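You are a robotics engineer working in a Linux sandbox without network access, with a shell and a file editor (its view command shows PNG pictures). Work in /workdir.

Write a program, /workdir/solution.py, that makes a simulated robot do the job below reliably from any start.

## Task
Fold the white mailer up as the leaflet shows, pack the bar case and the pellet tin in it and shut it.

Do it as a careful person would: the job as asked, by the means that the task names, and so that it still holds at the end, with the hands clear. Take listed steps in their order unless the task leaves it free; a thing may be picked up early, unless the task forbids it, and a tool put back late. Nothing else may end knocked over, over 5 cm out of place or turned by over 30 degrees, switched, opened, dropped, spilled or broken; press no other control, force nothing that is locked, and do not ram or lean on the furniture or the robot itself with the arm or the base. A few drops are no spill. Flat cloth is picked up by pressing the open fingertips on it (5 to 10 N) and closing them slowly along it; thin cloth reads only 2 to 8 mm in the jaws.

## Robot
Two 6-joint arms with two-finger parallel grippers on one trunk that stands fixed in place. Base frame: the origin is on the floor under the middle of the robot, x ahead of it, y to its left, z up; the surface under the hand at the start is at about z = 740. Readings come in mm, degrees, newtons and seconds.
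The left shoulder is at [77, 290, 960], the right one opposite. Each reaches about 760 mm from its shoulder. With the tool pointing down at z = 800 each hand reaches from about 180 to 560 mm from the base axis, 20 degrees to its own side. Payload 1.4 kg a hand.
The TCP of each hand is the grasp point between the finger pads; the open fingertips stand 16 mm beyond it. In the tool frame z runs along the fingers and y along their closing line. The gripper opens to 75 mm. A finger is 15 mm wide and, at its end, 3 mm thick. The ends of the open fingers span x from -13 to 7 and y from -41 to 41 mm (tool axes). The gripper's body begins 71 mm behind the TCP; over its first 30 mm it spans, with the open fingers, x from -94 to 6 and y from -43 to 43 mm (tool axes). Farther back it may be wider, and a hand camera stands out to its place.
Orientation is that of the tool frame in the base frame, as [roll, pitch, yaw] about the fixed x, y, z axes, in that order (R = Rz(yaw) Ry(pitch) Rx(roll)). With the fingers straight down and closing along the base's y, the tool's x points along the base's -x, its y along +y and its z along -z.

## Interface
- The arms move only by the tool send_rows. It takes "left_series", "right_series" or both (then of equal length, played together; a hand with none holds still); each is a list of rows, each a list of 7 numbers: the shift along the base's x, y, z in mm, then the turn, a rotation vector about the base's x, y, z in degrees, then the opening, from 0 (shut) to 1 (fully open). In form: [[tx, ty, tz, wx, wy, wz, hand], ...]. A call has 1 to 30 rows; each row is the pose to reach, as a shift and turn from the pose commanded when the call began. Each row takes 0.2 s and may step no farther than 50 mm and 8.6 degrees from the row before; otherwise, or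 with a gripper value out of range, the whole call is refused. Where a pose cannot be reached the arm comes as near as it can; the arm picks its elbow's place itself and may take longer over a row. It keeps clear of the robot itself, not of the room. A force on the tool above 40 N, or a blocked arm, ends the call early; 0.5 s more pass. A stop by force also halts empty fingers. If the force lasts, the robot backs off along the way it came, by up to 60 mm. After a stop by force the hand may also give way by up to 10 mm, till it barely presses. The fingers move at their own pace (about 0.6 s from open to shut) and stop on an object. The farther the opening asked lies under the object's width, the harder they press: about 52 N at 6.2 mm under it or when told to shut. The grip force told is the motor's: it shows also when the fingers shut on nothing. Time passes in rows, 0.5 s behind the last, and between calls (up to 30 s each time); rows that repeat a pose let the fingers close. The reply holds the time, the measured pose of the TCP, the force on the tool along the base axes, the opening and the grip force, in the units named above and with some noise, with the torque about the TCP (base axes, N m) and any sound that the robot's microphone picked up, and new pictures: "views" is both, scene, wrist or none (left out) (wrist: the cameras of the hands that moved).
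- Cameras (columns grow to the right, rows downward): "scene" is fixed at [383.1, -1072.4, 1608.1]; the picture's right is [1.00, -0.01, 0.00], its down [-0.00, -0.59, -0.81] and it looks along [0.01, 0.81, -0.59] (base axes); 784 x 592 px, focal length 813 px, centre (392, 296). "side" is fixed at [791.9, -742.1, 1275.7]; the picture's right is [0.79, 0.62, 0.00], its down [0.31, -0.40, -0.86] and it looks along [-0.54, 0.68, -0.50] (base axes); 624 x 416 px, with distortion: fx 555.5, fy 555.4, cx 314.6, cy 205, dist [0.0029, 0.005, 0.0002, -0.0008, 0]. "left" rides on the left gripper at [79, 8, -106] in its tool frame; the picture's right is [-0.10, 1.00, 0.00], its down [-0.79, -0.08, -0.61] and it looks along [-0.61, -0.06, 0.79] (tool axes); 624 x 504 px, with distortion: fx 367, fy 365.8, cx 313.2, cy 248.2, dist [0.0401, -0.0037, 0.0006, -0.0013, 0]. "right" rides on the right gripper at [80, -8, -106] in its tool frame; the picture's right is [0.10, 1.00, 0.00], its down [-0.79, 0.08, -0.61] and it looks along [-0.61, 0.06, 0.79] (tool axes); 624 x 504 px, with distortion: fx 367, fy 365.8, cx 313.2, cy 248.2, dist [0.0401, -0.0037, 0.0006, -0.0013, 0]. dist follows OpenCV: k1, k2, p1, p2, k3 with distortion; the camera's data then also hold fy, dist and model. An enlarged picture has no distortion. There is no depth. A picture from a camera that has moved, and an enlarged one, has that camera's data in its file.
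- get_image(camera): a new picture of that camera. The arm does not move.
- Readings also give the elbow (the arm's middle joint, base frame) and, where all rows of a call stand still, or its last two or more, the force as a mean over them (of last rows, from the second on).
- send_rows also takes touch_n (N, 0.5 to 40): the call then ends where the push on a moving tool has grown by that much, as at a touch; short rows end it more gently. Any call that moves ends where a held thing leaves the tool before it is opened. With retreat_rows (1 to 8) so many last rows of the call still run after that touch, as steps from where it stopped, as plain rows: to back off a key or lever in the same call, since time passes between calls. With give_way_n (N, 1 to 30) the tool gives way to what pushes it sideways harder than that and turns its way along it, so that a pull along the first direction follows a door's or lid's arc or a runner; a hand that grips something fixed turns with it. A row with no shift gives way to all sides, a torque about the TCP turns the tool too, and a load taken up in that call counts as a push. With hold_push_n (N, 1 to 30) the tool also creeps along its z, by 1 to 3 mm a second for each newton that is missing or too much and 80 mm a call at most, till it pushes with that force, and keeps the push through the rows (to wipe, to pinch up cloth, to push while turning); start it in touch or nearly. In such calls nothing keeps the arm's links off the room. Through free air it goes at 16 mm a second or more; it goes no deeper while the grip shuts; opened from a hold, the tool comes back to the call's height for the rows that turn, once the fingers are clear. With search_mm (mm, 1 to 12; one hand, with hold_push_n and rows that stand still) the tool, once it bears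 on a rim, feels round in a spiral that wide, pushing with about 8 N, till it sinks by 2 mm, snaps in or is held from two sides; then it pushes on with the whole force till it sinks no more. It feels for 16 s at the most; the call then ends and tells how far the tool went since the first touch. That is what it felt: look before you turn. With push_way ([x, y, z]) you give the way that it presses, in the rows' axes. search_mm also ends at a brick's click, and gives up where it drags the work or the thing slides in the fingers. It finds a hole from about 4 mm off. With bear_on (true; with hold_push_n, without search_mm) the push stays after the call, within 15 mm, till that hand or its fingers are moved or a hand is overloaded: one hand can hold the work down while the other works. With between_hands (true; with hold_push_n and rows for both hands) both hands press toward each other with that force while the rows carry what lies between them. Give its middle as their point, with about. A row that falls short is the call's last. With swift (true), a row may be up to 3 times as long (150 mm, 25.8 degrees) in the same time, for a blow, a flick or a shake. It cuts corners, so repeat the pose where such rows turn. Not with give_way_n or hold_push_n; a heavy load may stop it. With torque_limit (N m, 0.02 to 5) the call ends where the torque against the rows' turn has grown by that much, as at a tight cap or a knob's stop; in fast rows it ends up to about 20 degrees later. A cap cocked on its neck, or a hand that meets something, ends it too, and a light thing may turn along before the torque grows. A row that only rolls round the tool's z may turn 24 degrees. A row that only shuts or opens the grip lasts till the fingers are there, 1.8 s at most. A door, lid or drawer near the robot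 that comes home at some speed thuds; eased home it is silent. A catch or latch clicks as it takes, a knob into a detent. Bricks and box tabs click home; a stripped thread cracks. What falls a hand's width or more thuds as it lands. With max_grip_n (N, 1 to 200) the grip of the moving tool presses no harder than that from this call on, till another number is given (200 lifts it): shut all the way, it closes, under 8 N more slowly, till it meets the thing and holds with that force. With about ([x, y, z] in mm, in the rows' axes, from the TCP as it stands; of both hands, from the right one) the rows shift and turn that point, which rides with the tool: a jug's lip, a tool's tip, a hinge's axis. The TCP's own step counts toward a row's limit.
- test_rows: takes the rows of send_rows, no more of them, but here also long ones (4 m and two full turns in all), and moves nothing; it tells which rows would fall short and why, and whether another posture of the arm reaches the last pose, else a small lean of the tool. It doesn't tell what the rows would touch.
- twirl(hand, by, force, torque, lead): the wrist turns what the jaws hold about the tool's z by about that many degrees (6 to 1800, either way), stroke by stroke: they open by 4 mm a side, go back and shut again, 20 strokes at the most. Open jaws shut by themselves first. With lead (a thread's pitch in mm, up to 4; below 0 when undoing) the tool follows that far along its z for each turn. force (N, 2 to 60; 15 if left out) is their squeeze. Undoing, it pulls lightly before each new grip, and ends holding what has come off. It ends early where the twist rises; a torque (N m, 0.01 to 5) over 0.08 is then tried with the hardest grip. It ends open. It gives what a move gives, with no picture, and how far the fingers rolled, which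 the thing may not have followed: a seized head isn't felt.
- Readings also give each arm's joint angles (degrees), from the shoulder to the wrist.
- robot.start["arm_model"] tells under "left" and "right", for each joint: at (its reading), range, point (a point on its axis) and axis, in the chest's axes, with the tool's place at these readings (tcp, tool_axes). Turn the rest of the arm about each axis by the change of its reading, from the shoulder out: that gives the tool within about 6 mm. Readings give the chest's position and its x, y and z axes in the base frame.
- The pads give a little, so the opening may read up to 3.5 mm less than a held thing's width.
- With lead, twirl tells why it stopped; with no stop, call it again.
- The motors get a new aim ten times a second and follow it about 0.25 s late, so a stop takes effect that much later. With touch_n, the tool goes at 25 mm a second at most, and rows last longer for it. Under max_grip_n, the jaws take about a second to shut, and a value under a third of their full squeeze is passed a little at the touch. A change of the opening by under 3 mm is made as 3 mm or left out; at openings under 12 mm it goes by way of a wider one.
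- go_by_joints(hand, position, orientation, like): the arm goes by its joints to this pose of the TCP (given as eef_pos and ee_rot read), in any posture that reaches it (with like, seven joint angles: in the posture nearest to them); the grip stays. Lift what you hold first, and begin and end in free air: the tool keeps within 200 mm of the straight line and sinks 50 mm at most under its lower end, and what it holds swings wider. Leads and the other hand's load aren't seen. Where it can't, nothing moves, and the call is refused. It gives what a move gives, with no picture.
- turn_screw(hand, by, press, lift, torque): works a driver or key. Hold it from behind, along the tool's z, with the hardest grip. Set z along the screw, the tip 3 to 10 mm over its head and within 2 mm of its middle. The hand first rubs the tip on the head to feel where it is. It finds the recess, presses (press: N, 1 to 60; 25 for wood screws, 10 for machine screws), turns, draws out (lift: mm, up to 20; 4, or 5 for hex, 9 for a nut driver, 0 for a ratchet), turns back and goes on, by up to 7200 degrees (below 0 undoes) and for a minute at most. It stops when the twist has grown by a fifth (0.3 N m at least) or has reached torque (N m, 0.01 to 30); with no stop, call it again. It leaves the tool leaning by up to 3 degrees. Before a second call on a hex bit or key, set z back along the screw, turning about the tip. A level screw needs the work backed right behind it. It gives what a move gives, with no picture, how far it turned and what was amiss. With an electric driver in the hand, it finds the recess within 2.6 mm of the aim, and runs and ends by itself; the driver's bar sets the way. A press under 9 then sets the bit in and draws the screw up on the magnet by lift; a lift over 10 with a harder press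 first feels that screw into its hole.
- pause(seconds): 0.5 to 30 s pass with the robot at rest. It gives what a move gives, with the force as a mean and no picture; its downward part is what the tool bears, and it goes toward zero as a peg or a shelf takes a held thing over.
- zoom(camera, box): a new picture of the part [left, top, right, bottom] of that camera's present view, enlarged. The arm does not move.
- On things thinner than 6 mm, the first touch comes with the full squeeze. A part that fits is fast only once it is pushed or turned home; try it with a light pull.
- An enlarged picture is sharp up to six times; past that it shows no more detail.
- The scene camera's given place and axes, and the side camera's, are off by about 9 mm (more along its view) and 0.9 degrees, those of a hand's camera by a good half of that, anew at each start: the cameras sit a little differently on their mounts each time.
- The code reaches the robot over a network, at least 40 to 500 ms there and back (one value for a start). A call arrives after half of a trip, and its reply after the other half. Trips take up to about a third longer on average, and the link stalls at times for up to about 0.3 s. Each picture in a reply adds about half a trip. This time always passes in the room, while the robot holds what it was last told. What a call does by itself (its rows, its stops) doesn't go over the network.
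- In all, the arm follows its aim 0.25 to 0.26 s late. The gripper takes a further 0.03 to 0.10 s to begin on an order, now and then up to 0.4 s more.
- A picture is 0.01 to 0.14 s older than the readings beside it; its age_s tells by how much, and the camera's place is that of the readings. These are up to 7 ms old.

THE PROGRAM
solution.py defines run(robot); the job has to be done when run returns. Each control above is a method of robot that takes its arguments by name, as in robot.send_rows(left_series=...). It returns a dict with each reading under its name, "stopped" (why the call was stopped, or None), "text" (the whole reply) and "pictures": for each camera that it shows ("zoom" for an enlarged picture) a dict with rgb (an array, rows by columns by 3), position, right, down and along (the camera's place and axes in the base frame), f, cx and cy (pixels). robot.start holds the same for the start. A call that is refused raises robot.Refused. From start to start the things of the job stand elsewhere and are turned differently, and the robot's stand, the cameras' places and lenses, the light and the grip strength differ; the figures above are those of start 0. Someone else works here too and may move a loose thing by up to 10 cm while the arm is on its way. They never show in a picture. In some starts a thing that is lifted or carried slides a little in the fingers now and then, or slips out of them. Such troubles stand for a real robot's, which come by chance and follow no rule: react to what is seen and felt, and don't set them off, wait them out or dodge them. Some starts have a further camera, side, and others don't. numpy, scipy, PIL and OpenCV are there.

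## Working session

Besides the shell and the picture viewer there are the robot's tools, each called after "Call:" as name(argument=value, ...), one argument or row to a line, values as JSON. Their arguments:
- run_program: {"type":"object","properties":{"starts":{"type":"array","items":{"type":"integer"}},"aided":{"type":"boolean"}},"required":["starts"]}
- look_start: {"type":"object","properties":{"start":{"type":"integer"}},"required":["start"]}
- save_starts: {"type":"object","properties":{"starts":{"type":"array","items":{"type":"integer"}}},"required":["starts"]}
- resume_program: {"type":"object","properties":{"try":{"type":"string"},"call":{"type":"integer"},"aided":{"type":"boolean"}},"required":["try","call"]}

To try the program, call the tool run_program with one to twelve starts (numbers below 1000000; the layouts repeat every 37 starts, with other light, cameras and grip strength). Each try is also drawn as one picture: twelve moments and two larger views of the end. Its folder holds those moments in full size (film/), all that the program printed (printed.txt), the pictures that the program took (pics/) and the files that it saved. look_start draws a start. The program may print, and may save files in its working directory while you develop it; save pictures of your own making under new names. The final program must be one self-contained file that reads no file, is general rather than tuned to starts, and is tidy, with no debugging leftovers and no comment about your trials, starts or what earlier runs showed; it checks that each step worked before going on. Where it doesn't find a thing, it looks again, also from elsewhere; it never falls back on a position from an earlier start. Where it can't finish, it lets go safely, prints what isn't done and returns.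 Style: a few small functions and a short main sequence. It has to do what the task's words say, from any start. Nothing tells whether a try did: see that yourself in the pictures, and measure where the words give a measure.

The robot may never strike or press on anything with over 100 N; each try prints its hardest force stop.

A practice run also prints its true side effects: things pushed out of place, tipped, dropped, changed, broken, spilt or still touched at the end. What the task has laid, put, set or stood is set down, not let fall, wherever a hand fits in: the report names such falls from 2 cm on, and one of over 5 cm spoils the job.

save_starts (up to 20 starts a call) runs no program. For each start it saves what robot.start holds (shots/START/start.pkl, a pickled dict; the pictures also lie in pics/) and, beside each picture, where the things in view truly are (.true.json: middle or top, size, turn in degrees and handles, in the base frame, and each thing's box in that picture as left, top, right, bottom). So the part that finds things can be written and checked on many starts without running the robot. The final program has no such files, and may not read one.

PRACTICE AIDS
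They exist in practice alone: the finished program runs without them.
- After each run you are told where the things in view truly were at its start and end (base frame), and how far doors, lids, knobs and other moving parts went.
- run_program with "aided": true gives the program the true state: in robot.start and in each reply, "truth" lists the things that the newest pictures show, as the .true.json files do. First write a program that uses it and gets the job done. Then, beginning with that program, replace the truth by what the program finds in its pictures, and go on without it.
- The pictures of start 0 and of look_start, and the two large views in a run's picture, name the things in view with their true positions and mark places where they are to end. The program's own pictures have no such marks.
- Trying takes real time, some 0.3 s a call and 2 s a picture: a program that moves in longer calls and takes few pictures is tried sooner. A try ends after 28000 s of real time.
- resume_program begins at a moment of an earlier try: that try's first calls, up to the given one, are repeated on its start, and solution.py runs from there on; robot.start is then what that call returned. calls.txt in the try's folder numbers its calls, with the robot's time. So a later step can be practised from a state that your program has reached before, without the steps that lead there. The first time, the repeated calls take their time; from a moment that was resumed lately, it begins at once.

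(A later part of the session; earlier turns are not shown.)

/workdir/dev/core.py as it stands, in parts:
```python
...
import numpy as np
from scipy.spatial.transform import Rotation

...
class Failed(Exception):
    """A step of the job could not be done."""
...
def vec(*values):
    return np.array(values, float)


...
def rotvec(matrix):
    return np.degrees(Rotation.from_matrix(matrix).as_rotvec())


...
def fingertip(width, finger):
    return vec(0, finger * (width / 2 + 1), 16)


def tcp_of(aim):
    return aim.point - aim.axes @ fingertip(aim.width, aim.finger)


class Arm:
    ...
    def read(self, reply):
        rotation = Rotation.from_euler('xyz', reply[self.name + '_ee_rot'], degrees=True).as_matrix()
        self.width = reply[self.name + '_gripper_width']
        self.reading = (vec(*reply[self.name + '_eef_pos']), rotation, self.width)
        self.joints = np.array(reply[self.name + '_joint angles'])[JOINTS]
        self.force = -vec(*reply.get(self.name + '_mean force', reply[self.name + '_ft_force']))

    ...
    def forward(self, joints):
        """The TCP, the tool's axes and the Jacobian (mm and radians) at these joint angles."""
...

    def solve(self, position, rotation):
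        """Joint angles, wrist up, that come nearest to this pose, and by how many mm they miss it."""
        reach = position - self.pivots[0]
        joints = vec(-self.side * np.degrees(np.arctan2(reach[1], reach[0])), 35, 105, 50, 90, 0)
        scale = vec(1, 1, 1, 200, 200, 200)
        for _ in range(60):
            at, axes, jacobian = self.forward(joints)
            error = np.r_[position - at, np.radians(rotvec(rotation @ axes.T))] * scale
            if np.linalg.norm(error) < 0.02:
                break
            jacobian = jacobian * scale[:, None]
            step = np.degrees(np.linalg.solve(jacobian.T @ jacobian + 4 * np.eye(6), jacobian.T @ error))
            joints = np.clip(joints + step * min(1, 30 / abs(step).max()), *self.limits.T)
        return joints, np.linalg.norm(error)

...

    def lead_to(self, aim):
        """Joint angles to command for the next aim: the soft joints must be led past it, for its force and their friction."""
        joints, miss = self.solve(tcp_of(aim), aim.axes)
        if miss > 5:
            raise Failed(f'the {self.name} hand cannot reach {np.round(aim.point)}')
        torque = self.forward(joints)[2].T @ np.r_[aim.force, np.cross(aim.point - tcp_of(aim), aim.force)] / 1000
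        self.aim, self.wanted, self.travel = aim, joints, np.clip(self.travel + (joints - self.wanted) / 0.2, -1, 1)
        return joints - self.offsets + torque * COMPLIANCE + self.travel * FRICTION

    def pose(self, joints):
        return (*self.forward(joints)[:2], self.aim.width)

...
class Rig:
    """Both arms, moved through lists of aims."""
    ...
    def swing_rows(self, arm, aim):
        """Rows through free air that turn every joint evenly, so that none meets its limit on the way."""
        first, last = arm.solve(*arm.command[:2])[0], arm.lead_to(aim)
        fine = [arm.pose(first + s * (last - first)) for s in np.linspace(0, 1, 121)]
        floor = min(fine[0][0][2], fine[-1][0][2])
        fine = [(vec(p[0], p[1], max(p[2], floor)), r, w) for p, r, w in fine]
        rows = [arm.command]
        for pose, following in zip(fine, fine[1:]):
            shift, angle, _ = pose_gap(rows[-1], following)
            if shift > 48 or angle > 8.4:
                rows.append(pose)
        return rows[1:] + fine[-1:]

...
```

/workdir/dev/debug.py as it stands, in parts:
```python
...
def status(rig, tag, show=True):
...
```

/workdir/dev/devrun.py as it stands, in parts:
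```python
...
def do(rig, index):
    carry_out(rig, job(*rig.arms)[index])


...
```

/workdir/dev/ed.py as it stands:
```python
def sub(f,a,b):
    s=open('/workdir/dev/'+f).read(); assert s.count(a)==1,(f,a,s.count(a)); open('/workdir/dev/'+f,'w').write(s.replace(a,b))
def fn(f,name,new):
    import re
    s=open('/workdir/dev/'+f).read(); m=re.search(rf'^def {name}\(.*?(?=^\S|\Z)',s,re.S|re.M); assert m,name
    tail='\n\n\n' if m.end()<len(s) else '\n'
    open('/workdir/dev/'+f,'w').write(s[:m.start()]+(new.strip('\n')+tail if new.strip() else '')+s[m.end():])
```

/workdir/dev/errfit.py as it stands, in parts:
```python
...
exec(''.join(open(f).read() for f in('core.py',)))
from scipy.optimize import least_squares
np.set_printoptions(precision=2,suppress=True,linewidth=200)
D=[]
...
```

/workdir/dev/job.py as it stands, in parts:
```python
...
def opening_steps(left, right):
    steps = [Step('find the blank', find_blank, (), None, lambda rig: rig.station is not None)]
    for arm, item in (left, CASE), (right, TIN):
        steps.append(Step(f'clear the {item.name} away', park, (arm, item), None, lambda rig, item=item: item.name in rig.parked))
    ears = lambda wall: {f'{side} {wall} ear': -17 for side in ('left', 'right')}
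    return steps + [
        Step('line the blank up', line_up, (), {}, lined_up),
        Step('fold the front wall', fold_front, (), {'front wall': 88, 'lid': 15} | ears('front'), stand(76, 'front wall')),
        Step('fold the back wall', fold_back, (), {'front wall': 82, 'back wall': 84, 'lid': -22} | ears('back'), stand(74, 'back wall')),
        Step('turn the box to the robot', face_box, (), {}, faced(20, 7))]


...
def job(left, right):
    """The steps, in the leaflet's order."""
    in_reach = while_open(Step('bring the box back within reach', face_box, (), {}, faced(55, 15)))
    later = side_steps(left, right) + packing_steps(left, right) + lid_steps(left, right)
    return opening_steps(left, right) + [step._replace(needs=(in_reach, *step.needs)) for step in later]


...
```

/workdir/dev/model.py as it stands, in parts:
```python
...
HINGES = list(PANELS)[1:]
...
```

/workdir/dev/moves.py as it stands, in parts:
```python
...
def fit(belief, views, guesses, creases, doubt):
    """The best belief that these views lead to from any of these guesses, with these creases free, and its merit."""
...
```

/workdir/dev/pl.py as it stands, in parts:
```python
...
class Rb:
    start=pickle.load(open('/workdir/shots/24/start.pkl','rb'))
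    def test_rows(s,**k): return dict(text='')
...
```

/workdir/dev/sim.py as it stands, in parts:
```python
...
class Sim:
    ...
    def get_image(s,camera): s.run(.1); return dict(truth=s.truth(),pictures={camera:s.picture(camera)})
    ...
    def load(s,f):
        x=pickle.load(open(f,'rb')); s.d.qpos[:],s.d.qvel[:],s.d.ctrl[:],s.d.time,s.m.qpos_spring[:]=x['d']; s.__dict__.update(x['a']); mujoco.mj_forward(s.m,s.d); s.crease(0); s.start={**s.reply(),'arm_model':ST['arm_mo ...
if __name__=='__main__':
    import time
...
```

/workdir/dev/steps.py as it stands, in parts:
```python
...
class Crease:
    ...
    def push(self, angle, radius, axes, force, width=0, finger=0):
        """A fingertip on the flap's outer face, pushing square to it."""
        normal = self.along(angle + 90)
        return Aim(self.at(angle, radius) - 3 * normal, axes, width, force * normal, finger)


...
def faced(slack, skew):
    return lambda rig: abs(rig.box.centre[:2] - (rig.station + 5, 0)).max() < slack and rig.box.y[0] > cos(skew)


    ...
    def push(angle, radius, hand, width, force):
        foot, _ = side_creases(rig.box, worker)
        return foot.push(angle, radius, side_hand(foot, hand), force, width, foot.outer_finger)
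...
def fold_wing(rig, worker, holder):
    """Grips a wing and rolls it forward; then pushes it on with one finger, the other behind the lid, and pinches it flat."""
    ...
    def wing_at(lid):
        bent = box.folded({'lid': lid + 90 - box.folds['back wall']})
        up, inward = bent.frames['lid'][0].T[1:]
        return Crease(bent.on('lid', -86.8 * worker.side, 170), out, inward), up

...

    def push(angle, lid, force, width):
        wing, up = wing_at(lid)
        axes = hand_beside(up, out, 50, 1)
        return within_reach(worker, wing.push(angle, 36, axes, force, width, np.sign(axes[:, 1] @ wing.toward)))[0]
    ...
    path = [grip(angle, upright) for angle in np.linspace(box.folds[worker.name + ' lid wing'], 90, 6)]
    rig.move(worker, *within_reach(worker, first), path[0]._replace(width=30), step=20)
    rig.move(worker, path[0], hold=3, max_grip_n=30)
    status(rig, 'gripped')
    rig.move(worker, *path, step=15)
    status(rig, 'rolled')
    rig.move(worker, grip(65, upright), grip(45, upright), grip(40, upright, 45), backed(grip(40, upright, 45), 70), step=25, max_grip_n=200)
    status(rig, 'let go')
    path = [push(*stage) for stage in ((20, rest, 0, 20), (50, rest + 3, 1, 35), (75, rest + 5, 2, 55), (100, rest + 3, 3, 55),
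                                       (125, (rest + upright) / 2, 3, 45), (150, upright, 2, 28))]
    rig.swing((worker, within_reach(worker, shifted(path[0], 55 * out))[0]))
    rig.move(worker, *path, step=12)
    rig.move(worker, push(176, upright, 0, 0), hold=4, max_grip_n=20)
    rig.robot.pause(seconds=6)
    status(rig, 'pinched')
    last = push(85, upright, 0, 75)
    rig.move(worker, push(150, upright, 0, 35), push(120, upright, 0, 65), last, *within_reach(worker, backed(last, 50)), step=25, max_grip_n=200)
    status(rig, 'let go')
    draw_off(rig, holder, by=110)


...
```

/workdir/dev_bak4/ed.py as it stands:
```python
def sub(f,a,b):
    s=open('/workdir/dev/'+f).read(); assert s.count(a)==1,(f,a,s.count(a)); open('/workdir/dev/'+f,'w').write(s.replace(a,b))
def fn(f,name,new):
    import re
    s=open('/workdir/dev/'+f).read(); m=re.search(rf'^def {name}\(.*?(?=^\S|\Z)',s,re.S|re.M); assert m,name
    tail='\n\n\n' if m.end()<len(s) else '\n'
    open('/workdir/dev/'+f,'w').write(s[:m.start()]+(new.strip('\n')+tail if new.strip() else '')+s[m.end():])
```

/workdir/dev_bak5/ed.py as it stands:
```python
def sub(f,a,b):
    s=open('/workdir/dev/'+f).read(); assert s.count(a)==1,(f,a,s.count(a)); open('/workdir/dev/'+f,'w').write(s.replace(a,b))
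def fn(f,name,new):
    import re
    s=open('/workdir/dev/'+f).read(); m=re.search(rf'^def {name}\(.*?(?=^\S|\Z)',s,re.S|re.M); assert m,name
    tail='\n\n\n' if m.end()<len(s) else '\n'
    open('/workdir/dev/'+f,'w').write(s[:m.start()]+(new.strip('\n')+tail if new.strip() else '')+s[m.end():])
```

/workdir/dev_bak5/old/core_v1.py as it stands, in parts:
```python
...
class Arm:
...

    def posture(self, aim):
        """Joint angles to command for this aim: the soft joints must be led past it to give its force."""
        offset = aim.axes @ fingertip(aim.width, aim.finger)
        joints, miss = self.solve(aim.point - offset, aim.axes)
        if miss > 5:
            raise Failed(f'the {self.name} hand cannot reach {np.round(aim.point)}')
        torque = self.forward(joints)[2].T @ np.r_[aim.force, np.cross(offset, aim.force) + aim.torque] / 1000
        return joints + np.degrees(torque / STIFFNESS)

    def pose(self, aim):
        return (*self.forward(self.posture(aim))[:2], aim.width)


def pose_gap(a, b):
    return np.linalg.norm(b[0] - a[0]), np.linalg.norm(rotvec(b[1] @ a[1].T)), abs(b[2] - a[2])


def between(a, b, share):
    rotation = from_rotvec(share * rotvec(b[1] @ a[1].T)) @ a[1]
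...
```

```bash
cd /workdir/dev; python3 - <<'E'
import pickle,numpy as np
L=pickle.load(open('/workdir/runs/034_start42/log.pkl','rb'))[0]
for n,k,r,c in L:
    if 243<=c<=275 and n=='send_rows' and 'right_series' in k:
        t=[l for l in r['text'].split('\n') if any(w in l for w in ('short','heard','stopped','limit','clear'))]
        print(c,len(k['right_series']),np.round(r['right_eef_pos']),np.round(r['right_ee_rot']),r['right_gripper_width'],np.round(r['right_ft_force']),np.round(r['right_joint angles']),[x[:110] for x in t])
E
ls ../runs/034_start42/film
```

```text
243 12 [ 377. -151.  909.] [ 167.   48. -139.] 44.6 [ 0.  1. -1.] [ 13.  -3.   0. 134.   9.  58. -22.] []
244 22 [ 444. -173.  857.] [-147.  -44.   69.] 19.6 [-0.  0.  1.] [-4. 55.  0. 76. 78. 44. 81.] []
245 14 [434. -59. 863.] [-167.  -46.   81.] 27.8 [ 4. -2.  1.] [ 13.  39.   0. 100.  36.  42. 108.] ['heard: click, click']
246 6 [426. -52. 861.] [-164.  -46.   79.] 0.0 [-0. -1.  0.] [ 14.  40.   0. 100.  37.  42. 110.] []
248 8 [ 436. -129.  892.] [-162.  -46.   79.] 74.6 [ 0.  0. -1.] [ 3. 41.  0. 91. 61. 43. 91.] []
250 25 [ 373. -144. 1012.] [-174.    8.  -90.] 74.6 [ 1. -1.  0.] [ 31.  14.   0.  81.  76.  86. -59.] []
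253 10 [ 330. -156.  912.] [ 168.   49. -151.] 59.8 [0. 1. 0.] [ 18. -19.   0. 148.   5.  70.  -8.] []
255 6 [ 367. -115.  868.] [ 168.   49. -151.] 29.8 [-0.  1.  0.] [ 24.   0.   0. 145. -13.  74.  -3.] []
256 5 [ 367. -115.  868.] [ 168.   49. -152.] 2.3 [1. 1. 0.] [ 24.   0.   0. 145. -13.  74.  -3.] []
257 11 [355. -86. 877.] [-180.   48.  173.] 2.3 [-1. -3.  1.] [ 48.   8.   0. 129.  12. 128.  45.] []
258 12 [ 330. -160.  910.] [ 168.   49. -149.] 44.8 [ 0. -0.  0.] [ 16. -18.   0. 148.   5.  66. -11.] []
259 21 [ 378. -189.  859.] [-161.  -46.   69.] 19.8 [-0.  0. -0.] [ -8.  32.   0. 116.  46.  43.  89.] []
260 2 [ 379. -189.  858.] [-161.  -45.   69.] 39.8 [-0.  0. -0.] [ -8.  32.   0. 116.  46.  43.  89.] []
263 25 [ 352. -153. 1012.] [-179.    6.  -90.] 74.8 [ 0. -0.  0.] [ 31.  14.   0.  81.  81.  86. -59.] []
266 10 [ 338. -149.  913.] [ 169.   48. -149.] 59.8 [-0.  0. -0.] [ 19. -16.   0. 145.   5.  70.  -9.] []
268 6 [ 370. -108.  869.] [ 168.   48. -149.] 30.1 [ 1. -0.  0.] [ 25.   2.   0. 143. -11.  74.  -4.] []
269 5 [ 369. -109.  868.] [ 168.   48. -149.] 2.3 [ 0.  1. -1.] [ 25.   1.   0. 143. -12.  74.  -4.] []
270 11 [357. -79. 874.] [-179.   47.  176.] 2.3 [-0. -2. -0.] [ 48.   8.   0. 129.  10. 126.  42.] []
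271 12 [ 336. -154.  910.] [ 167.   49. -146.] 45.4 [ 1.  0. -0.] [ 16. -15.   0. 145.   6.  64. -13.] []
272 21 [ 391. -181.  860.] [-155.  -44.   68.] 20.3 [-0.  0.  1.] [ -6.  37.   0. 107.  55.  43.  87.] []
273 14 [397. -70. 863.] [-163.  -46.   72.] 28.1 [-0. -2. -1.] [ 13.  30.   0. 116.  25.  42. 117.] ['right hand out of reach, approached as far as the arm can: row 14 (row 14: joint 6 at its end (1 is at the sho']
274 6 [397. -64. 862.] [-165.  -47.   75.] 6.0 [-0. -3.  0.] [ 14.  31.   0. 116.  24.  42. 116.] []
00_0s.png
01_17s.png
02_47s.png
03_73s.png
04_95s.png
05_141s.png
06_249s.png
07_313s.png
08_392s.png
09_488s.png
10_679s.png
11_761s.png
```

```bash
cd /workdir/dev; cat mk.py; cat devrun.py; sed -n 60,100p debug.py
```

```text
"""mk.py [try call] 'step; step' -> solution.py (development build)"""
import sys,pickle,base64,zlib,os,py_compile
os.chdir('/workdir/dev'); a=sys.argv[1:]
src=''.join(open(f).read() for f in('core.py','model.py','see.py','moves.py','steps.py','job.py','debug.py','devrun.py','x.py')); state,call='',0
if len(a)==3:
    call=int(a[1]); state=base64.b64encode(zlib.compress(pickle.load(open(f'../runs/{a[0]}/log.pkl','rb'))[1][call])).decode()
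import re; a[-1]=re.sub(r'(\d+)\.\.(\d+)',lambda m:';'.join(f'do(rig,{i})' for i in range(int(m[1]),int(m[2])+1)),a[-1])
steps=[x.strip() for x in a[-1].split(';')]; steps=[x.replace(',R',',rig.right').replace(',L',',rig.left') if '(' in x else x+'(rig)' for x in steps]
open('../solution.py','w').write(src+f'\nSTATE, CALL, STEPS, QUIET = {state!r}, {call}, {steps!r}, {not call}\n'); py_compile.compile('../solution.py',doraise=True)


# ---------------------------------------------------------------- development only: checkpoints
import base64, pickle, traceback, zlib


def dump(rig):
    arms = [{k: tuple(v) if k == 'aim' else v for k, v in a.__dict__.items()} for a in rig.arms]
    return pickle.dumps(dict(belief=rig.belief.__dict__, parked=rig.parked, felt=rig.felt, station=rig.station, arms=arms))


def restore(robot, state):
    state, rig = pickle.loads(state), Rig.__new__(Rig)
    rig.robot, rig.belief, rig.parked, rig.clicks = robot, Belief(), state['parked'], 0
    rig.felt = state.get('felt') or {x + ' set down' for x in state.get('packed', ())} | {x + ' side rolled' for x in state.get('rolled', ())}
    rig.station, rig.views = state.get('station', 360), []
    rig.belief.__dict__.update(state['belief'])
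    rig.arms = rig.left, rig.right = Arm.__new__(Arm), Arm.__new__(Arm)
    for a, d in zip(rig.arms, state['arms']):
        a.__dict__.update(d)
        a.aim = Aim(*a.aim[:5])
    return rig


def do(rig, index):
    carry_out(rig, job(*rig.arms)[index])


class LogRobot:
    def __init__(s, r, n):
        s._r, s.start, s.Refused, s.n, s.states = r, r.start, r.Refused, n, {}
        s.log = [('start', {}, s._strip(r.start), n)]

    def _strip(s, r):
        r = dict(r)
        if 'pictures' in r:
            r['pictures'] = {c: {k: v for k, v in p.items() if k != 'rgb'} for c, p in r['pictures'].items()}
        return r

    def __getattr__(s, n):
        f = getattr(s._r, n)

        def call(**k):
            r = f(**k)
            s.n += 1
            s.log.append((n, k, s._strip(r), s.n))
            _take(r)
            return r
        return call


SURVEYS, _track = [], track


def track(rig, views, *args):
    if not SURVEYS or SURVEYS[-1]['n'] != rig.robot.n:
        SURVEYS.append(dict(n=rig.robot.n, state=dump(rig), args=args, truth={k: v['now'] for k, v in TRUTH.items() if 'now' in v},
                            views=[(v.arm.name, {**v.lens, 'rgb': cv2.imencode('.png', v.lens['rgb'])[1]}) for v in views]))
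    return _track(rig, views, *args)


def run(robot):
    robot = LogRobot(robot, CALL)
    rig = restore(robot, zlib.decompress(base64.b64decode(STATE))) if STATE else Rig(robot)
    try:
        for step in STEPS:
            eval(step)
            robot.states[robot.n] = dump(rig)
            say(f'== {robot.n} {step}')
    except Failed as e:
        print('FAILED', step, e)
    except Exception:
        print(traceback.format_exc()[-600:])
    finally:
        pickle.dump((robot.log, robot.states, SURVEYS), open('log.pkl', 'wb'))
            LAST[a.name] = np.r_[tip, a.width]
            out += [f"| {a.name[0].upper()} {_f(tip)} e {_f(box.axes.T @ (a.tip(a.aim.finger) - a.aim.point))} F {_f(box.axes.T @ a.force)}" + f" w{a.width:.0f}" * (0.5 < a.width < 74)]
    say(*out, *(rig.robot.report() if 'Sim' in globals() else ()))
    if 'Sim' in globals():
        rig.robot.snap(tag)
```

```bash
cd /workdir/dev; cat > x.py <<'E'


def wing_slow(rig):
    move = rig.move
    def slow(arm, *aims, **k):
        if k.get('step') == 12 and len(aims) == 6:
            for a in aims:
                move(arm, a, **k)
                rig.robot.get_image(camera='right')
                rig.robot.get_image(camera='scene')
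                status(rig, 'push')
            raise Failed('enough')
        return move(arm, *aims, **k)
    rig.move = slow
    fold_wing(rig, rig.right, rig.left)
E
python3 mk.py 034_start42 237 'wing_slow'; sed -n 237,240p ../runs/034_start42/calls.txt | cut -c1-100
```

```text
237 535.5 s get_image
238 540.0 s send_rows
239 543.0 s send_rows
240 544.8 s send_rows
```

Call:
resume_program(
  try="034_start42",
  call=237,
  aided=true,
)

```text
start 42: the program ran to its end; ended at 566 s after 25 calls; force stops 1, the hardest at 40 N; side effects: sample mailer is still touched; sample mailer lid is still touched; sample mailer right dust is still touched; sample mailer front is still touched; sample mailer flap is still touched; picture: runs/035_start42/film.png
truly, at the start (base frame, mm): white mailer middle [391.0, -150.0, 741.0], turned -172.0 degrees; bar case middle [364.0, 141.0, 748.0], turned -75.0 degrees; white mailer inside top [392.0, -154.0, 743.0], turned -172.0 degrees; pellet tin middle [284.0, -482.0, 748.0], turned -37.0 degrees; white mailer right front ear middle [262.0, -84.0, 741.0], turned to -0.0 degrees (shut 90.0, open 0.0); white mailer front wall middle [379.0, -67.0, 741.0], turned to 0.0 degrees (shut 90.0, open 0.0); white mailer right outer wall middle [264.0, -168.0, 741.0], turned to -0.0 degrees (shut 90.0, open 0.0); white mailer right wall top middle [230.0, -173.0, 741.0], turned to 0.0 degrees (shut 90.0, open 0.0); white mailer right inner wall middle [197.0, -178.0, 741.0], turned to 0.0 degrees (shut 90.0, open 0.0); white mailer left front ear middle [497.0, -51.0, 741.0], turned to -0.0 degrees (shut 90.0, open 0.0); white mailer right back ear middle [286.0, -249.0, 741.0], turned to 0.0 degrees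 (shut 90.0, open 0.0); white mailer back wall middle [403.0, -234.0, 741.0], turned to -0.0 degrees (shut 90.0, open 0.0); white mailer left outer wall middle [519.0, -132.0, 741.0], turned to -0.0 degrees (shut 90.0, open 0.0); white mailer right lid wing middle [307.0, -331.0, 741.0], turned to 0.0 degrees (shut 90.0, open 0.0); white mailer tuck flap middle [426.0, -394.0, 741.0], turned to -0.0 degrees (shut 90.0, open 0.0); white mailer left wall top middle [553.0, -127.0, 741.0], turned to 0.0 degrees (shut 90.0, open 0.0)
truly, at the end (base frame, mm): white mailer middle [366.0, 15.0, 746.0], turned -83.0 degrees; bar case middle [396.0, 23.0, 756.0], turned -83.0 degrees; white mailer inside top [370.0, 16.0, 748.0], turned -83.0 degrees; pellet tin middle [350.0, 8.0, 756.0], turned 13.0 degrees; white mailer right lid wing middle [412.0, -78.0, 864.0], turned to 43.2 degrees (shut 90.0, open 0.0); white mailer left inner wall middle [355.0, 107.0, 774.0], turned to 97.6 degrees (shut 90.0, open 0.0); white mailer left outer wall middle [354.0, 114.0, 772.0], turned to 89.6 degrees (shut 90.0, open 0.0); white mailer left front ear middle [324.0, 107.0, 771.0], turned to 89.5 degrees (shut 90.0, open 0.0); white mailer left back ear middle [384.0, 114.0, 770.0], turned to 89.5 degrees (shut 90.0, open 0.0); white mailer left wall top middle [354.0, 113.0, 803.0], turned to 81.6 degrees (shut 90.0, open 0.0); white mailer front wall middle [312.0, 10.0, 776.0], turned to 88.3 degrees (shut 90.0, open 0.0); white mailer back wall middle [419.0, 23.0, 777.0], turned to 91.3 degrees (shut 90.0, open 0.0); white mailer right wall top middle [377.0, -76.0, 812.0], turned to 80.3 degrees (shut 90.0, open 0.0); white mailer right back ear middle [407.0, -74.0, 779.0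], turned to 89.5 degrees (shut 90.0, open 0.0); white mailer right inner wall middle [377.0, -74.0, 783.0], turned to 98.9 degrees (shut 90.0, open 0.0); white mailer right outer wall middle [378.0, -81.0, 782.0], turned to 89.6 degrees (shut 90.0, open 0.0)
truly, parts that move: white mailer right front ear turns from 90 (shut) to 0 (open) degrees: -0 at the start, -29.5 to 172 on the way, 89.5 at the end; white mailer front wall turns from 90 (shut) to 0 (open) degrees: 0 at the start, 0 to 147.4 on the way, 88.3 at the end; white mailer right outer wall turns from 90 (shut) to 0 (open) degrees: -0 at the start, -0.1 to 90.4 on the way, 89.6 at the end; white mailer right wall top turns from 90 (shut) to 0 (open) degrees: 0 at the start, -0.1 to 98.8 on the way, 80.3 at the end; white mailer right inner wall turns from 90 (shut) to 0 (open) degrees: 0 at the start, 0 to 104.7 on the way, 98.9 at the end; white mailer left front ear turns from 90 (shut) to 0 (open) degrees: -0 at the start, -29.5 to 172 on the way, 89.5 at the end; white mailer right back ear turns from 90 (shut) to 0 (open) degrees: 0 at the start, -32.6 to 170.9 on the way, 89.5 at the end; white mailer back wall turns from 90 (shut) to 0 (open) degrees: -0 at the start, -0.2 to 148 on the way, 91.3 at the end
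gripped: box 357,11,272 FW87 BW89 lid-25 TF53 RFE89 RBE84 ROW89 RWT74 RIW85 LFE84 LBE84 LOW85 LWT65 LIW83 | at357,8,-89 LWT82 lid-23 TF51 LIW98 LOW90 LFE90 LBE90 FW87 BW88 RWT80 RIW99 RFE90 RBE90 ROW90 @b-3,31,10,0 @p6,-16,9 | L -45,-9,5 e 0,-2,2 F -1,-0,-16 | R 111,66,116 e 0,-0,-0 F -0,-1,0 w2
rolled: RLW86 lid-11 @p6,-16,10 | L -47,-8,5 e -2,-1,2 F 0,-1,-17 | R 84,43,123 e -3,-1,2 F -2,2,0 w2
let go: at358,8,-89 RLW42 lid-14 @b-4,31,11,0 @p6,-17,10 | L -45,-9,5 e 0,-2,2 F 0,-0,-16 | R 150,19,160 e -0,-3,-3 F 1,-1,1 w45
push: | R 122,71,115 e 0,-1,-1 F 0,1,0 w20
push: RLW44 | R 110,53,125 e -3,-1,2 F 0,-2,2 w35
  ~ heard: click, click
push: at357,8,-89 RLW65 lid-8 BW90 @b-4,31,10,0 @p6,-16,9 | R 98,45,127 e -1,1,0 F -4,-3,0 w55
push: at359,10,-88 RLW45 lid-2 BW91 @b-4,30,11,0 @p6,-17,10 | R 86,55,129 e 2,10,1 F -4,-3,-0 w55
push: at364,13,-85 tilt2 RLW44 lid1 FW88 @b-4,30,10,0 @p5,-18,10 | L -48,-7,5 e -3,-0,2 F 2,-1,-18 | R 76,62,125 e 7,18,-0 F -6,-5,0 w44
push: at366,15,-83 RLW43 @b-4,31,10,0 @p5,-17,10 | L -50,-6,5 e -5,1,2 F 2,0,-18 | R 70,69,118 e 13,22,-3 F -5,-3,-1 w28
FAILED wing_slow(rig) enough
```

```bash
cd /workdir/dev; python3 - <<'E'
import glob,re
for f in sorted(glob.glob('../runs/034*/status.txt')):
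    T=open(f).read(); 
    if 'do(rig,14)' not in T: continue
    lid=bw=None; out=[]; on=False
    for l in T.split('\n'):
        t=l.split(' | ',1)[1] if ' box ' in l and ' | ' in l else l
        b=l.split('|')[0] if ' box ' in l else ''
        m=re.search(r'lid(-?\d+)',t); lid=int(m[1]) if m else lid
        m=re.search(r'BW(-?\d+)',t); bw=int(m[1]) if m else bw
        if 'do(rig,12)' in l: on=True
        if 'do(rig,15)' in l: break
        if on and l.startswith('seen') and b:
            m=re.search(r'BW(\d+) lid(-?\d+)',b); out.append(f'[{int(m[1])+int(m[2])-90}]' if m else '[?]')
        if on and l.split(':')[0] in('seen','rolled','let go','pinched'): out.append(l[0]+str(lid+bw-90))
    print(f[8:20],*out)
E
```

```text
034_start12/ [-20] s-20 r-41 l-25 [-22] s-22 r-13 l-13 p-8 l-12 [-11] s-11
034_start17/ [-21] s-21 r-42 l-27 [-26] s-26 r-12 l-14 p-11 l-17 [-18] s-18
034_start2/s [-19] s-19 r-42 l-26 [-23] s-23 r-12 l-12 p-12 l-17 [-18] s-18
034_start22/ [-19] s-19 r-41 l-25 [-24] s-24 r-12 l-12 p-12 l-16 [-16] s-16
034_start25/ [-23] s-23 r-42 l-27 [-26] s-26 r-12 l-15 p-12 l-18 [-20] s-20
034_start33/ [-15] s-15 [-15] s-15 r-45 l-27 [-17] s-17 r-13 l-13 p-12 l-14 [-15] s-15
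034_start42/ [-21] s-21 r-41 l-26 [-26] s-26 r-13 l-16 p-5 l-13 [-12] s-12 r-12 l-14 [-17] s-17 r-12 l-14 p-11 l-16 [-15] s-16
034_start7/s [-19] s-19 r-41 l-25 [-21] s-21 r-12 l-12 p-12 l-14 [-14] s-14
```

```bash
cd /workdir/dev; export OMP_NUM_THREADS=1; : > x.py; python3 - <<'E'
from ed import *
sub('steps.py',"""    path = [push(*stage) for stage in ((20, rest, 0, 20), (50, rest + 3, 1, 35), (75, rest + 5, 2, 55), (100, rest + 3, 3, 55),
                                       (125, (rest + upright) / 2, 3, 45), (150, upright, 2, 28))]
""","""    path = [push(*stage) for stage in ((20, -3, 0, 20), (50, 0, 1, 35), (75, 2, 2, 55), (100, 1, 3, 55), (125, 0, 3, 45), (150, 0, 2, 28))]
""")
sub('steps.py',"""    def push(angle, lid, force, width):
        wing, up = wing_at(lid)
""","""    def push(angle, give, force, width):
        wing, up = wing_at(upright + give)
""")
sub('steps.py',"push(176, upright, 0, 0)","push(176, 0, 0, 0)")
sub('steps.py',"last = push(85, upright, 0, 75)","last = push(85, 0, 0, 75)")
sub('steps.py',"push(150, upright, 0, 35), push(120, upright, 0, 65)","push(150, 0, 0, 35), push(120, 0, 0, 65)")
E
cat > kf.py <<'E'
"""kinematic feasibility of the steps over box poses"""
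import pickle,sys
exec(''.join(open(f).read() for f in('core.py','model.py','see.py','moves.py','steps.py','job.py')))
def status(*a,**k): pass
class Rb:
    start=pickle.load(open('/workdir/shots/24/start.pkl','rb'))
    def test_rows(s,**k): return dict(text='')
    def pause(s,**k): pass
W=[0,'']
def play(self,poses,hold=0,**o):
    for arm,rows in poses.items():
        arm.command=arm.reading=rows[-1]; arm.joints=arm.wanted; arm.width=max(3,arm.aim.width)
Rig.play=play
Rig.swing_rows=lambda s,arm,aim:[arm.pose(arm.lead_to(aim))]
def lead_to(self,aim):
    j,miss=self.solve(tcp_of(aim),aim.axes)
    if miss>W[0]:
        k=abs(j[:,None]-self.limits).min(1); W[:]=miss,self.name[0]+str(k.argmin()+1)
    self.aim,self.wanted=aim,j; return j
Arm.lead_to=lead_to
grip_item=lambda *a:True; holds=lambda *a:True; match_packed=lambda *a:vec(0,0,0)
sides={f'{s} {p}':a for s in('left','right') for p,a in(('front ear',88),('back ear',85),('outer wall',88),('wall top',74),('inner wall',90))}
walls={'front wall':86,'back wall':84,'lid':-20}
ears={k:v for k,v in sides.items() if 'ear' in k}
S={4:{},5:{'front wall':88,'lid':15},7:walls,8:walls,9:walls|ears,10:walls|ears|{k:v for k,v in sides.items() if 'right' in k},
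   11:walls|sides,12:walls|sides,13:walls|sides,14:walls|sides,15:walls|sides|{'tuck flap':52,'lid':-24},16:walls|sides|{'tuck flap':52,'lid':-15},17:walls|sides|{'tuck flap':52,'lid':-15}}
def go(i,p):
    rig=Rig(Rb()); rig.station=360; rig.belief.values[:3]=p; W[:]=0,''
    for k,v in S[i].items(): rig.belief.values[3+HINGES.index(k)]=v
    st=job(*rig.arms)[i]
    try: st.action(rig,*st.arguments)
    except Failed as e: return str(e)[:12]
    return f'{W[0]:.0f}{W[1]}' if W[0]>1 else '.'
if __name__=='__main__':
  for i in eval(sys.argv[1]):
    print(job(*Rig(Rb()).arms)[i].name)
    P=[(x,y,a) for x in(340,365,415,450) for y in(-40,0,40) for a in(-102,-90,-78)]
    for x in(320,345,365,415,455):
        print(' ',x,' | '.join(' '.join(f'{go(i,(x,y,a)):>4}' for a in(-102,-96,-90,-84,-78)) for y in(-40,0,40)),flush=True)
E
(timeout 570 python3 kf.py '[15,16,14,17]' > /tmp/k1.txt 2>&1 &  timeout 570 python3 kf.py '[7,8,9,10,11,12,13]' > /tmp/k2.txt 2>&1; wait); cat /tmp/k1.txt /tmp/k2.txt
```

```text
fold the right lid wing
  320    .    .    .    . 54r4 | 37r6  5r6    .    .    . | 71r6 40r6  8r6    .    .
  345    .    .    .    . 117r4 | 32r6    .    .    .    . | 65r6 33r6  1r6    .    .
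  365    .    .    .    . 109r4 | 29r6    .    .    .    . | 60r6 29r6    .    .    .
  415    .    .    .    . 160r4 | 22r6    .    .    . 77r4 | 50r6 18r6    .    . 252r2
  455    .    .    . 86r4 141r6 | 17r6    .    . 255r2 255r2 | 43r6 11r6    . 268r2 281r2
fold the left lid wing
  320    .    .  8l6 40l6 71l6 |    .    .    .  6l6 38l6 | 49l4    .    .    .    .
  345    .    .  2l6 34l6 65l6 |    .    .    .    . 33l6 | 98l4    .    .    .    .
  365    .    .    . 29l6 60l6 |    .    .    .    . 29l6 | 185l4    .    .    .    .
  415 252l2    .    . 18l6 50l6 | 60l3    .    .    . 22l6 | 167l4    .    .    .    .
  455 281l2 268l2    . 12l6 43l6 | 255l2 255l2    .    . 17l6 | 147l6 43l4    .    .    .
fold the tuck flap
  320    .    .    . 72r6 126r6 |    .    .    .    .    . |    .    .    .    .    .
  345    .    .    . 62r6 127r4 |    .    .    .    .    . |    .    .    .    .    .
  365    .    .    . 55r6 114r6 |    .    .    .    .    . |    .    .    .    .    .
  415    .    .    . 13r4 160r4 |    .    .    .    . 62r4 |    .    .    .    . 23r4
  455    .    .    . 122r4 128r4 |    .    .    . 27r4 106r4 |    .    .    . 40r4 62r4
shut the lid
  320    .    .    .    .    . |    .    .    .    .    . |    .    .    .    .    .
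  345    .    .    .    .    . |    .    .    .    .    . |    .    .  3r4    .    .
  365 14l4    .    .  5r4    . | 28l4    . 22r4    .    . | 52l4    .    .    .  2r3
  415 49l4 26l3    .    .    . | 95l4 25l4    .    .  3r4 | 117l4 103l4    .    .    .
  455 76l3 65l3 40l3  9l3    . | 74l4 52l4 32l3  4r3    . | 83l4 62l4 81l4    . 10r3
fold the right ears
  320    .    .    .    .    . | 28r6    .    .    .    . | 56r6 22r6    .    .    .
  345    .    .    .    .    . | 18r6    .    .    .    . | 44r6 12r6    .    .    .
  365    .    .    .    .    . | 10r6    .    .    .    . | 36r6  4r6    .    .    .
  415    .    .    .    .    . |    .    .    .    .    . | 20r6    .    .    .    .
  455    .    .    .    . 31r4 |    .    .    .    . 33r3 |  9r6    .    .    . 33r3
fold the left ears
  320    .    .    . 22l6 56l6 |    .    .    .    . 28l6 |    .    .    .    .    .
  345    .    .    . 12l6 45l6 |    .    .    .    . 18l6 |    .    .    .    .    .
  365    .    .    .  4l6 37l6 |    .    .    .    . 11l6 |    .    .    .    .    .
  415    .    .    .    . 20l6 |    .    .    .    .    . |    .    .    .    .    .
  455 33l3    .    .    .  9l6 | 32l4    .    .    .    . | 31l3    .    .    .    .
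fold the right side wall
  320    .    .    .    . 88r4 |    .    .    .    . 15r4 | 36r6  3r6    .    .    .
  345    .    .    . 22r4 67r4 |    .    .    .    . 97r4 | 32r6    .    .    . 76r4
  365    .    .    . 43r4 73r3 |    .    .    .  3r4 50r3 | 28r6    .    .    . 62r4
  415    .    . 81r4 65r4 90r3 |    .    .    . 45r3 221r2 | 21r6    .    . 24r4 231r2
  455    . 30r4 221r2 82r3 112r4 |    .    . 236r2 68r3 230r2 | 17r6    . 255r2 55r3 241r2
fold the left side wall
  320    .    .    .    .    . |    .    .    .    .    . |    .    .    .    .    .
  345    .    .    .    .    . |    .    .    .    .    . |    .    .    .    .    .
  365    .    .    .    .    . |    .    .    .    .    . |    .    .    .    .    .
  415    .    .    .    .    . |    .    .    .    .    . | 42l4    .    .    .    .
  455 75l4    .    .    .    . | 29l4    .    .    .    . | 78l4  8l4    .    .    .
pack the bar case
  320    .    .    .    .    . |    .    .    .    .    . |    .    .    .    .    .
  345    .    .    .    .    . |    .    .    .    .    . |    .    .    .    .    .
  365    .    .    .    .    . |    .    .    .    .    . |    .    .    .    .    .
  415    .    .    .    .    . |    .    .    .    .    . |    .    .    .    .    .
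  455 63l4 14l4  1l4    .    . |    .    .    .    .    . |    .    .    .    .    .
shove the bar case to the back
  320    .    .    .    .    . |    .    .    .    .    . |    .    .    .    .    .
  345    .    .    .    .    . |    .    .    .    .    . |    .    .    .    .    .
  365    .    .    .    .    . |    .    .    .    .    . |    .    .    .    .    .
  415    .    .    .    .    . |    .    .    .    .    . |    .    .    .    .    .
  455    .    .    .    .    . |    .    .    .    .    . |    .    .    .    .    .
pack the pellet tin
  320    .    .    .    .    . |    .    .    .    .    . |    .    .    .    .    .
  345    .    .    .    .    . |    .    .    .    .    . |    .    .    .    .    .
  365    .    .    .    .    . |    .    .    .    .    . |    .    .    .    .    .
  415    .    .    .    .    . |    .    .    .    .    . |    .    .    .    .    .
  455    .    .    .    .    . |    .    .    .    .    . |    .    .    .    .    .
```

```bash
cd /workdir/dev; export OMP_NUM_THREADS=1; python3 - <<'E'
import glob,re
for f in sorted(glob.glob('../runs/03[24]*/status.txt')):
    T=open(f).read(); out=[]; b=None
    for l in T.split('\n'):
        m=re.search(r' box (\d+),(-?\d+),(-?\d+)',l)
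        if m: b=(int(m[1]),int(m[2]),(int(m[3])+90+180)%360-180)
        m=re.search(r'do\(rig,(\d+)\)',l)
        if m and int(m[1]) in (6,8,9,10,13,14,15,16): out.append('%d,%d,%d'%b)
    if out: print(f[8:20],re.search(r'station (\S+)',T)[1][:3],*out)
E
python3 -c "
import pickle;print(pickle.load(open('/workdir/shots/24/start.pkl','rb'))['arm_model']['right']['range'])"
```

```text
032_start17/ 360 360,-4,0 360,-4,0 356,8,0 354,6,0 353,7,2 354,8,2 355,7,3 356,5,2
032_start2/s 360 351,-3,0 351,-3,0 347,8,0 343,7,0 342,8,1 343,9,2 343,9,2 344,7,2
032_start33/ 360 362,-6,0 364,-6,2 362,5,2
032_start42/ 360 357,-2,0 358,-2,0 356,7,1
032_start45/ 402 401,-5,0 401,-4,0 398,5,1 394,4,1 392,5,2 392,6,2 395,9,4 395,8,4
032_start51/ 360 356,2,0 356,0,0 350,13,1 348,9,1 349,13,5 349,14,5 345,15,2 346,13,2
032_start57/ 360 359,-3,0 360,-3,0 355,8,1 350,6,1 342,7,3 342,8,4 341,9,5 340,7,5
032_start64/ 360 356,1,0 357,-1,0 353,6,1 348,0,1 345,4,4 345,5,5 345,6,5 346,5,5
032_start9/s 360 357,-1,0 357,-2,0 353,6,1 349,3,1 355,6,2 355,7,2 356,7,3 356,6,2
034_start12/ 360 358,5,0 358,5,0 353,17,1 348,16,0 358,20,-2 359,22,0 369,30,6 369,28,6
034_start17/ 360 360,-3,0 361,-3,0 358,9,1 355,6,1 355,7,2 356,7,2 356,7,2 357,5,2
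034_start2/s 360 352,-4,0 352,-3,0 347,7,0 342,5,0 341,7,2 342,8,3 342,9,3 343,6,2
034_start22/ 360 358,2,0 359,1,0 356,11,1 352,9,2 351,10,3 351,12,3 351,12,3 350,10,3
034_start25/ 360 357,3,0 357,1,0 354,11,0 350,6,0 350,8,2 350,9,2 351,9,3 351,7,2
034_start33/ 360 361,-6,0 361,-7,0 360,4,1 362,-2,0 366,1,2 367,2,3 368,2,3 368,1,3
034_start42/ 360 357,0,0 358,0,0 355,11,1 350,7,1 356,9,1 357,11,2 339,12,-2 339,8,-3
034_start7/s 360 360,-3,0 360,-3,0 356,7,0 355,3,-1 352,5,2 352,6,2 353,7,3 353,5,3
[[-148.0, 173.0], [-88.0, 118.0], [0.0, 0.0], [2.0, 175.0], [-88.0, 88.0], [2.0, 178.0], [-118.0, 118.0]]
```

```bash
cd /workdir/dev; export OMP_NUM_THREADS=1; python3 - <<'E'
from ed import *
sub('core.py',"from scipy.spatial","from scipy.optimize import least_squares\nfrom scipy.spatial")
sub('core.py','''    def lead_to(self, aim):
        """Joint angles to command for the next aim: the soft joints must be led past it, for its force and their friction."""
        joints, miss = self.solve(tcp_of(aim), aim.axes)
        if miss > 5:
            raise Failed(f'the {self.name} hand cannot reach {np.round(aim.point)}')
''','''    def posture(self, aim):
        """Joint angles that put the fingertip on its aim. Where a joint would meet its end, the hand turns a little."""
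        def error(joints):
            position, rotation, _ = self.forward(joints)
            return np.r_[position + rotation @ fingertip(aim.width, aim.finger) - aim.point, rotvec(rotation @ aim.axes.T) / 10]
        low, high = self.limits.T + self.offsets + [[2], [-2]]
        joints, miss = self.solve(tcp_of(aim), aim.axes)
        if miss < 0.5 and (low < joints).all() and (joints < high).all():
            return joints
        best = min((least_squares(error, np.clip(guess, low, high), bounds=(low, high)) for guess in (joints, self.wanted)), key=lambda fit: fit.cost)
        if np.linalg.norm(best.fun) > 2.2:
            raise Failed(f'the {self.name} hand cannot reach {np.round(aim.point)}')
        return best.x

    def lead_to(self, aim):
        """Joint angles to command for the next aim: the soft joints must be led past it, for its force and their friction."""
        joints = self.posture(aim)
''')
sub('job.py',"faced(55, 15)","faced(35, 8)")
sub('job.py',"faced(20, 7)","faced(20, 5)")
sub('kf.py','''    j,miss=self.solve(tcp_of(aim),aim.axes)
    if miss>W[0]:''','''    try: j=self.posture(aim); miss=np.linalg.norm(rotvec(self.forward(j)[1]@aim.axes.T))
    except Failed: j=self.solve(tcp_of(aim),aim.axes)[0]; miss=99
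    if miss>W[0]:''')
sub('kf.py',"for x in(320,345,365,415,455):","for x in(330,365,415,450):")
sub('kf.py',"(-102,-96,-90,-84,-78)) for y in(-40,0,40)","(-98,-90,-82)) for y in(-35,0,35)")
E
(timeout 570 python3 kf.py '[15,16,14,17]' > /tmp/k1.txt 2>&1 &  timeout 570 python3 kf.py '[7,8,9,10,11,12,13]' > /tmp/k2.txt 2>&1; wait); cat /tmp/k1.txt /tmp/k2.txt | grep -v '^ *[0-9]* [ .|]*$'
```

```text
fold the right lid wing
  330    .    .    . |  3r6    .    . |  9r6  1r6    .
  365    .    .    . |  2r6    .    . |  7r6    .    .
  415    .    .  1r4 |  1r6    .    . |  6r6    .    .
  450    .    .  5r4 |    .    .  4r4 |  5r6    .  3r4
fold the left lid wing
  330    .  1l6  9l6 |    .    .  4l6 |    .    .    .
  365    .    .  7l6 |    .    .  2l6 |    .    .    .
  415    .    .  6l6 |    .    .  1l6 |  9l4    .    .
  450  3l4    .  5l6 |  4l4    .    . | 13l4    .    .
fold the tuck flap
  330    .    .  5r6 |    .    .    . |    .    .    .
  365    .    .  5r4 |    .    .    . |    .    .    .
  415    .    . 10r4 |    .    .    . |    .    .    .
  450    .    . 14r4 |    .    .  6r4 |    .    .  5r3
shut the lid
  415  5l3    .    . |  5l4    .    . |  7l4    .    .
  450 11l3  5l3    . | 11l4  4l3    . | 12l4  4l4    .
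fold the right ears
  330    .    .    . |  2r6    .    . |  7r6    .    .
  365    .    .    . |    .    .    . |  4r6    .    .
fold the left ears
  330    .    .  7l6 |    .    .  2l6 |    .    .    .
  365    .    .  4l6 |    .    .    . |    .    .    .
fold the right side wall
  330    .    .  2r4 |    .    .    . |  2r6    .    .
  365    .    .  6r4 |    .    .  3r4 |  1r6    .    .
  415    .  3r4 13r4 |    .    . 10r4 |    .    .  7r4
  450    .  8r4 19r4 |    .  4r4 16r4 |    .  2r4 14r4
fold the left side wall
  450    .    .    . |    .    .    . |  3l4    .    .
pack the bar case
shove the bar case to the back
pack the pellet tin
```

```bash
cd /workdir/dev; export OMP_NUM_THREADS=1; python3 - <<'E'
from ed import *
sub('core.py','''    def solve(self, position, rotation):
        """Joint angles, wrist up, that come nearest to this pose, and by how many mm they miss it."""
        reach = position - self.pivots[0]
        joints = vec(-self.side * np.degrees(np.arctan2(reach[1], reach[0])), 35, 105, 50, 90, 0)
''','''    def solve(self, position, rotation, joints=None):
        """Joint angles, near these or else wrist up, that come nearest to this pose, and by how many mm they miss it."""
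        if joints is None:
            reach = position - self.pivots[0]
            joints = vec(-self.side * np.degrees(np.arctan2(reach[1], reach[0])), 35, 105, 50, 90, 0)
''')
sub('core.py',"arm.solve(*arm.command[:2])[0]","arm.solve(*arm.command[:2], arm.joints)[0]")
E
cat > kf2.py <<'E'
from kf import *
import kf
kf.S[6]=kf.walls
for i in eval(sys.argv[1]):
    print(job(*Rig(Rb()).arms)[i].name)
    for x in(315,345,410,440):
        print(' ',x,' | '.join(' '.join(f'{go(i,(x,y,a)):>4}' for a in(-8,0,8)) for y in(-85,-40,5)),' || ',' | '.join(' '.join(f'{go(i,(x,-y,180-a)):>4}' for a in(-8,0,8)) for y in(-85,5)),flush=True)
E
(timeout 570 python3 kf2.py '[4,6]' > /tmp/k1.txt 2>&1 &  timeout 570 python3 kf2.py '[5]' > /tmp/k2.txt 2>&1; wait); cat /tmp/k1.txt /tmp/k2.txt
```

```text
fold the front wall
  315    .    .    . |    .    .    . |    .    .    .  ||     .    .    . |    .    .    .
  345    .    .    . |    .    .    . |    .    .    .  ||     .    .    . |    .    .    .
  410    .    .    . |    .    .    . |    .    .    .  ||     .    .    . |    .    .    .
  440    .    .  1r4 |    .    .    . |    .    .    .  ||     .    .  1l4 |    .    .    .
turn the box to the robot
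  315    .    .    . |    .    .    . |    .    .    .  ||     .    .    . |    .    .    .
  345    .    .    . |    .    .    . |    .    .    .  ||     .    .    . |    .    .    .
  410    .    .    . |    .    .    . |    .    .    .  ||     .    .    . |    .    .    .
  440    .    .    . |    .    .    . |    .    .    .  ||     .    .    . |    .    .    .
fold the back wall
  315    .    .    . |    .    .    . |  4l4    .    .  ||     .    .    . |  4r4    .    .
  345    .    .    . |    .    .    . |  6l4    .    .  ||     .    .    . |  6r4    .    .
  410    .    .    . |  5l4    .    . | 10l4  2l4    .  ||     .    .    . | 10r4  2r4    .
  440  4l4    .    . |  8l4    .    . | 12l4  4l4    .  ||   4r4    .    . | 13r4  4r4    .
```

```bash
cd /workdir/dev; export OMP_NUM_THREADS=1; timeout 500 python3 rt.py packed t1 '14..17' 2>&1 | grep "^seen\|FAIL\|Error\|Trying" | cut -c1-200; rm -rf ../dev_bak6; cp -r ../dev ../dev_bak6; python3 mk.py '0..17'
```

```text
seen: box 362,4,-89 FW82 BW85 lid-20 TF55 RFE79 RBE81 ROW85 RWT62 RIW83 LFE80 LBE81 LOW86 LWT77 LIW85 | lid-19 RLW-0
seen: box 363,5,-88 FW82 BW85 lid-19 TF56 RFE80 RBE81 RLW97 ROW86 RWT62 RIW83 LFE80 LBE81 LOW87 LWT76 LIW85 | RLW99
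seen: box 364,5,-88 FW82 BW84 lid-19 TF57 RFE80 RBE80 RLW99 ROW86 RWT61 RIW83 LFE80 LBE81 LLW95 LOW88 LWT75 LIW85 | LLW99
seen: box 363,5,-88 FW82 BW90 lid81 TF87 RFE80 RBE81 RLW99 ROW86 RWT60 RIW83 LFE80 LBE82 LLW95 LOW89 LWT75 LIW85 | lid88 TF91 @b-1,30,10,0 @p2,-17,10
```

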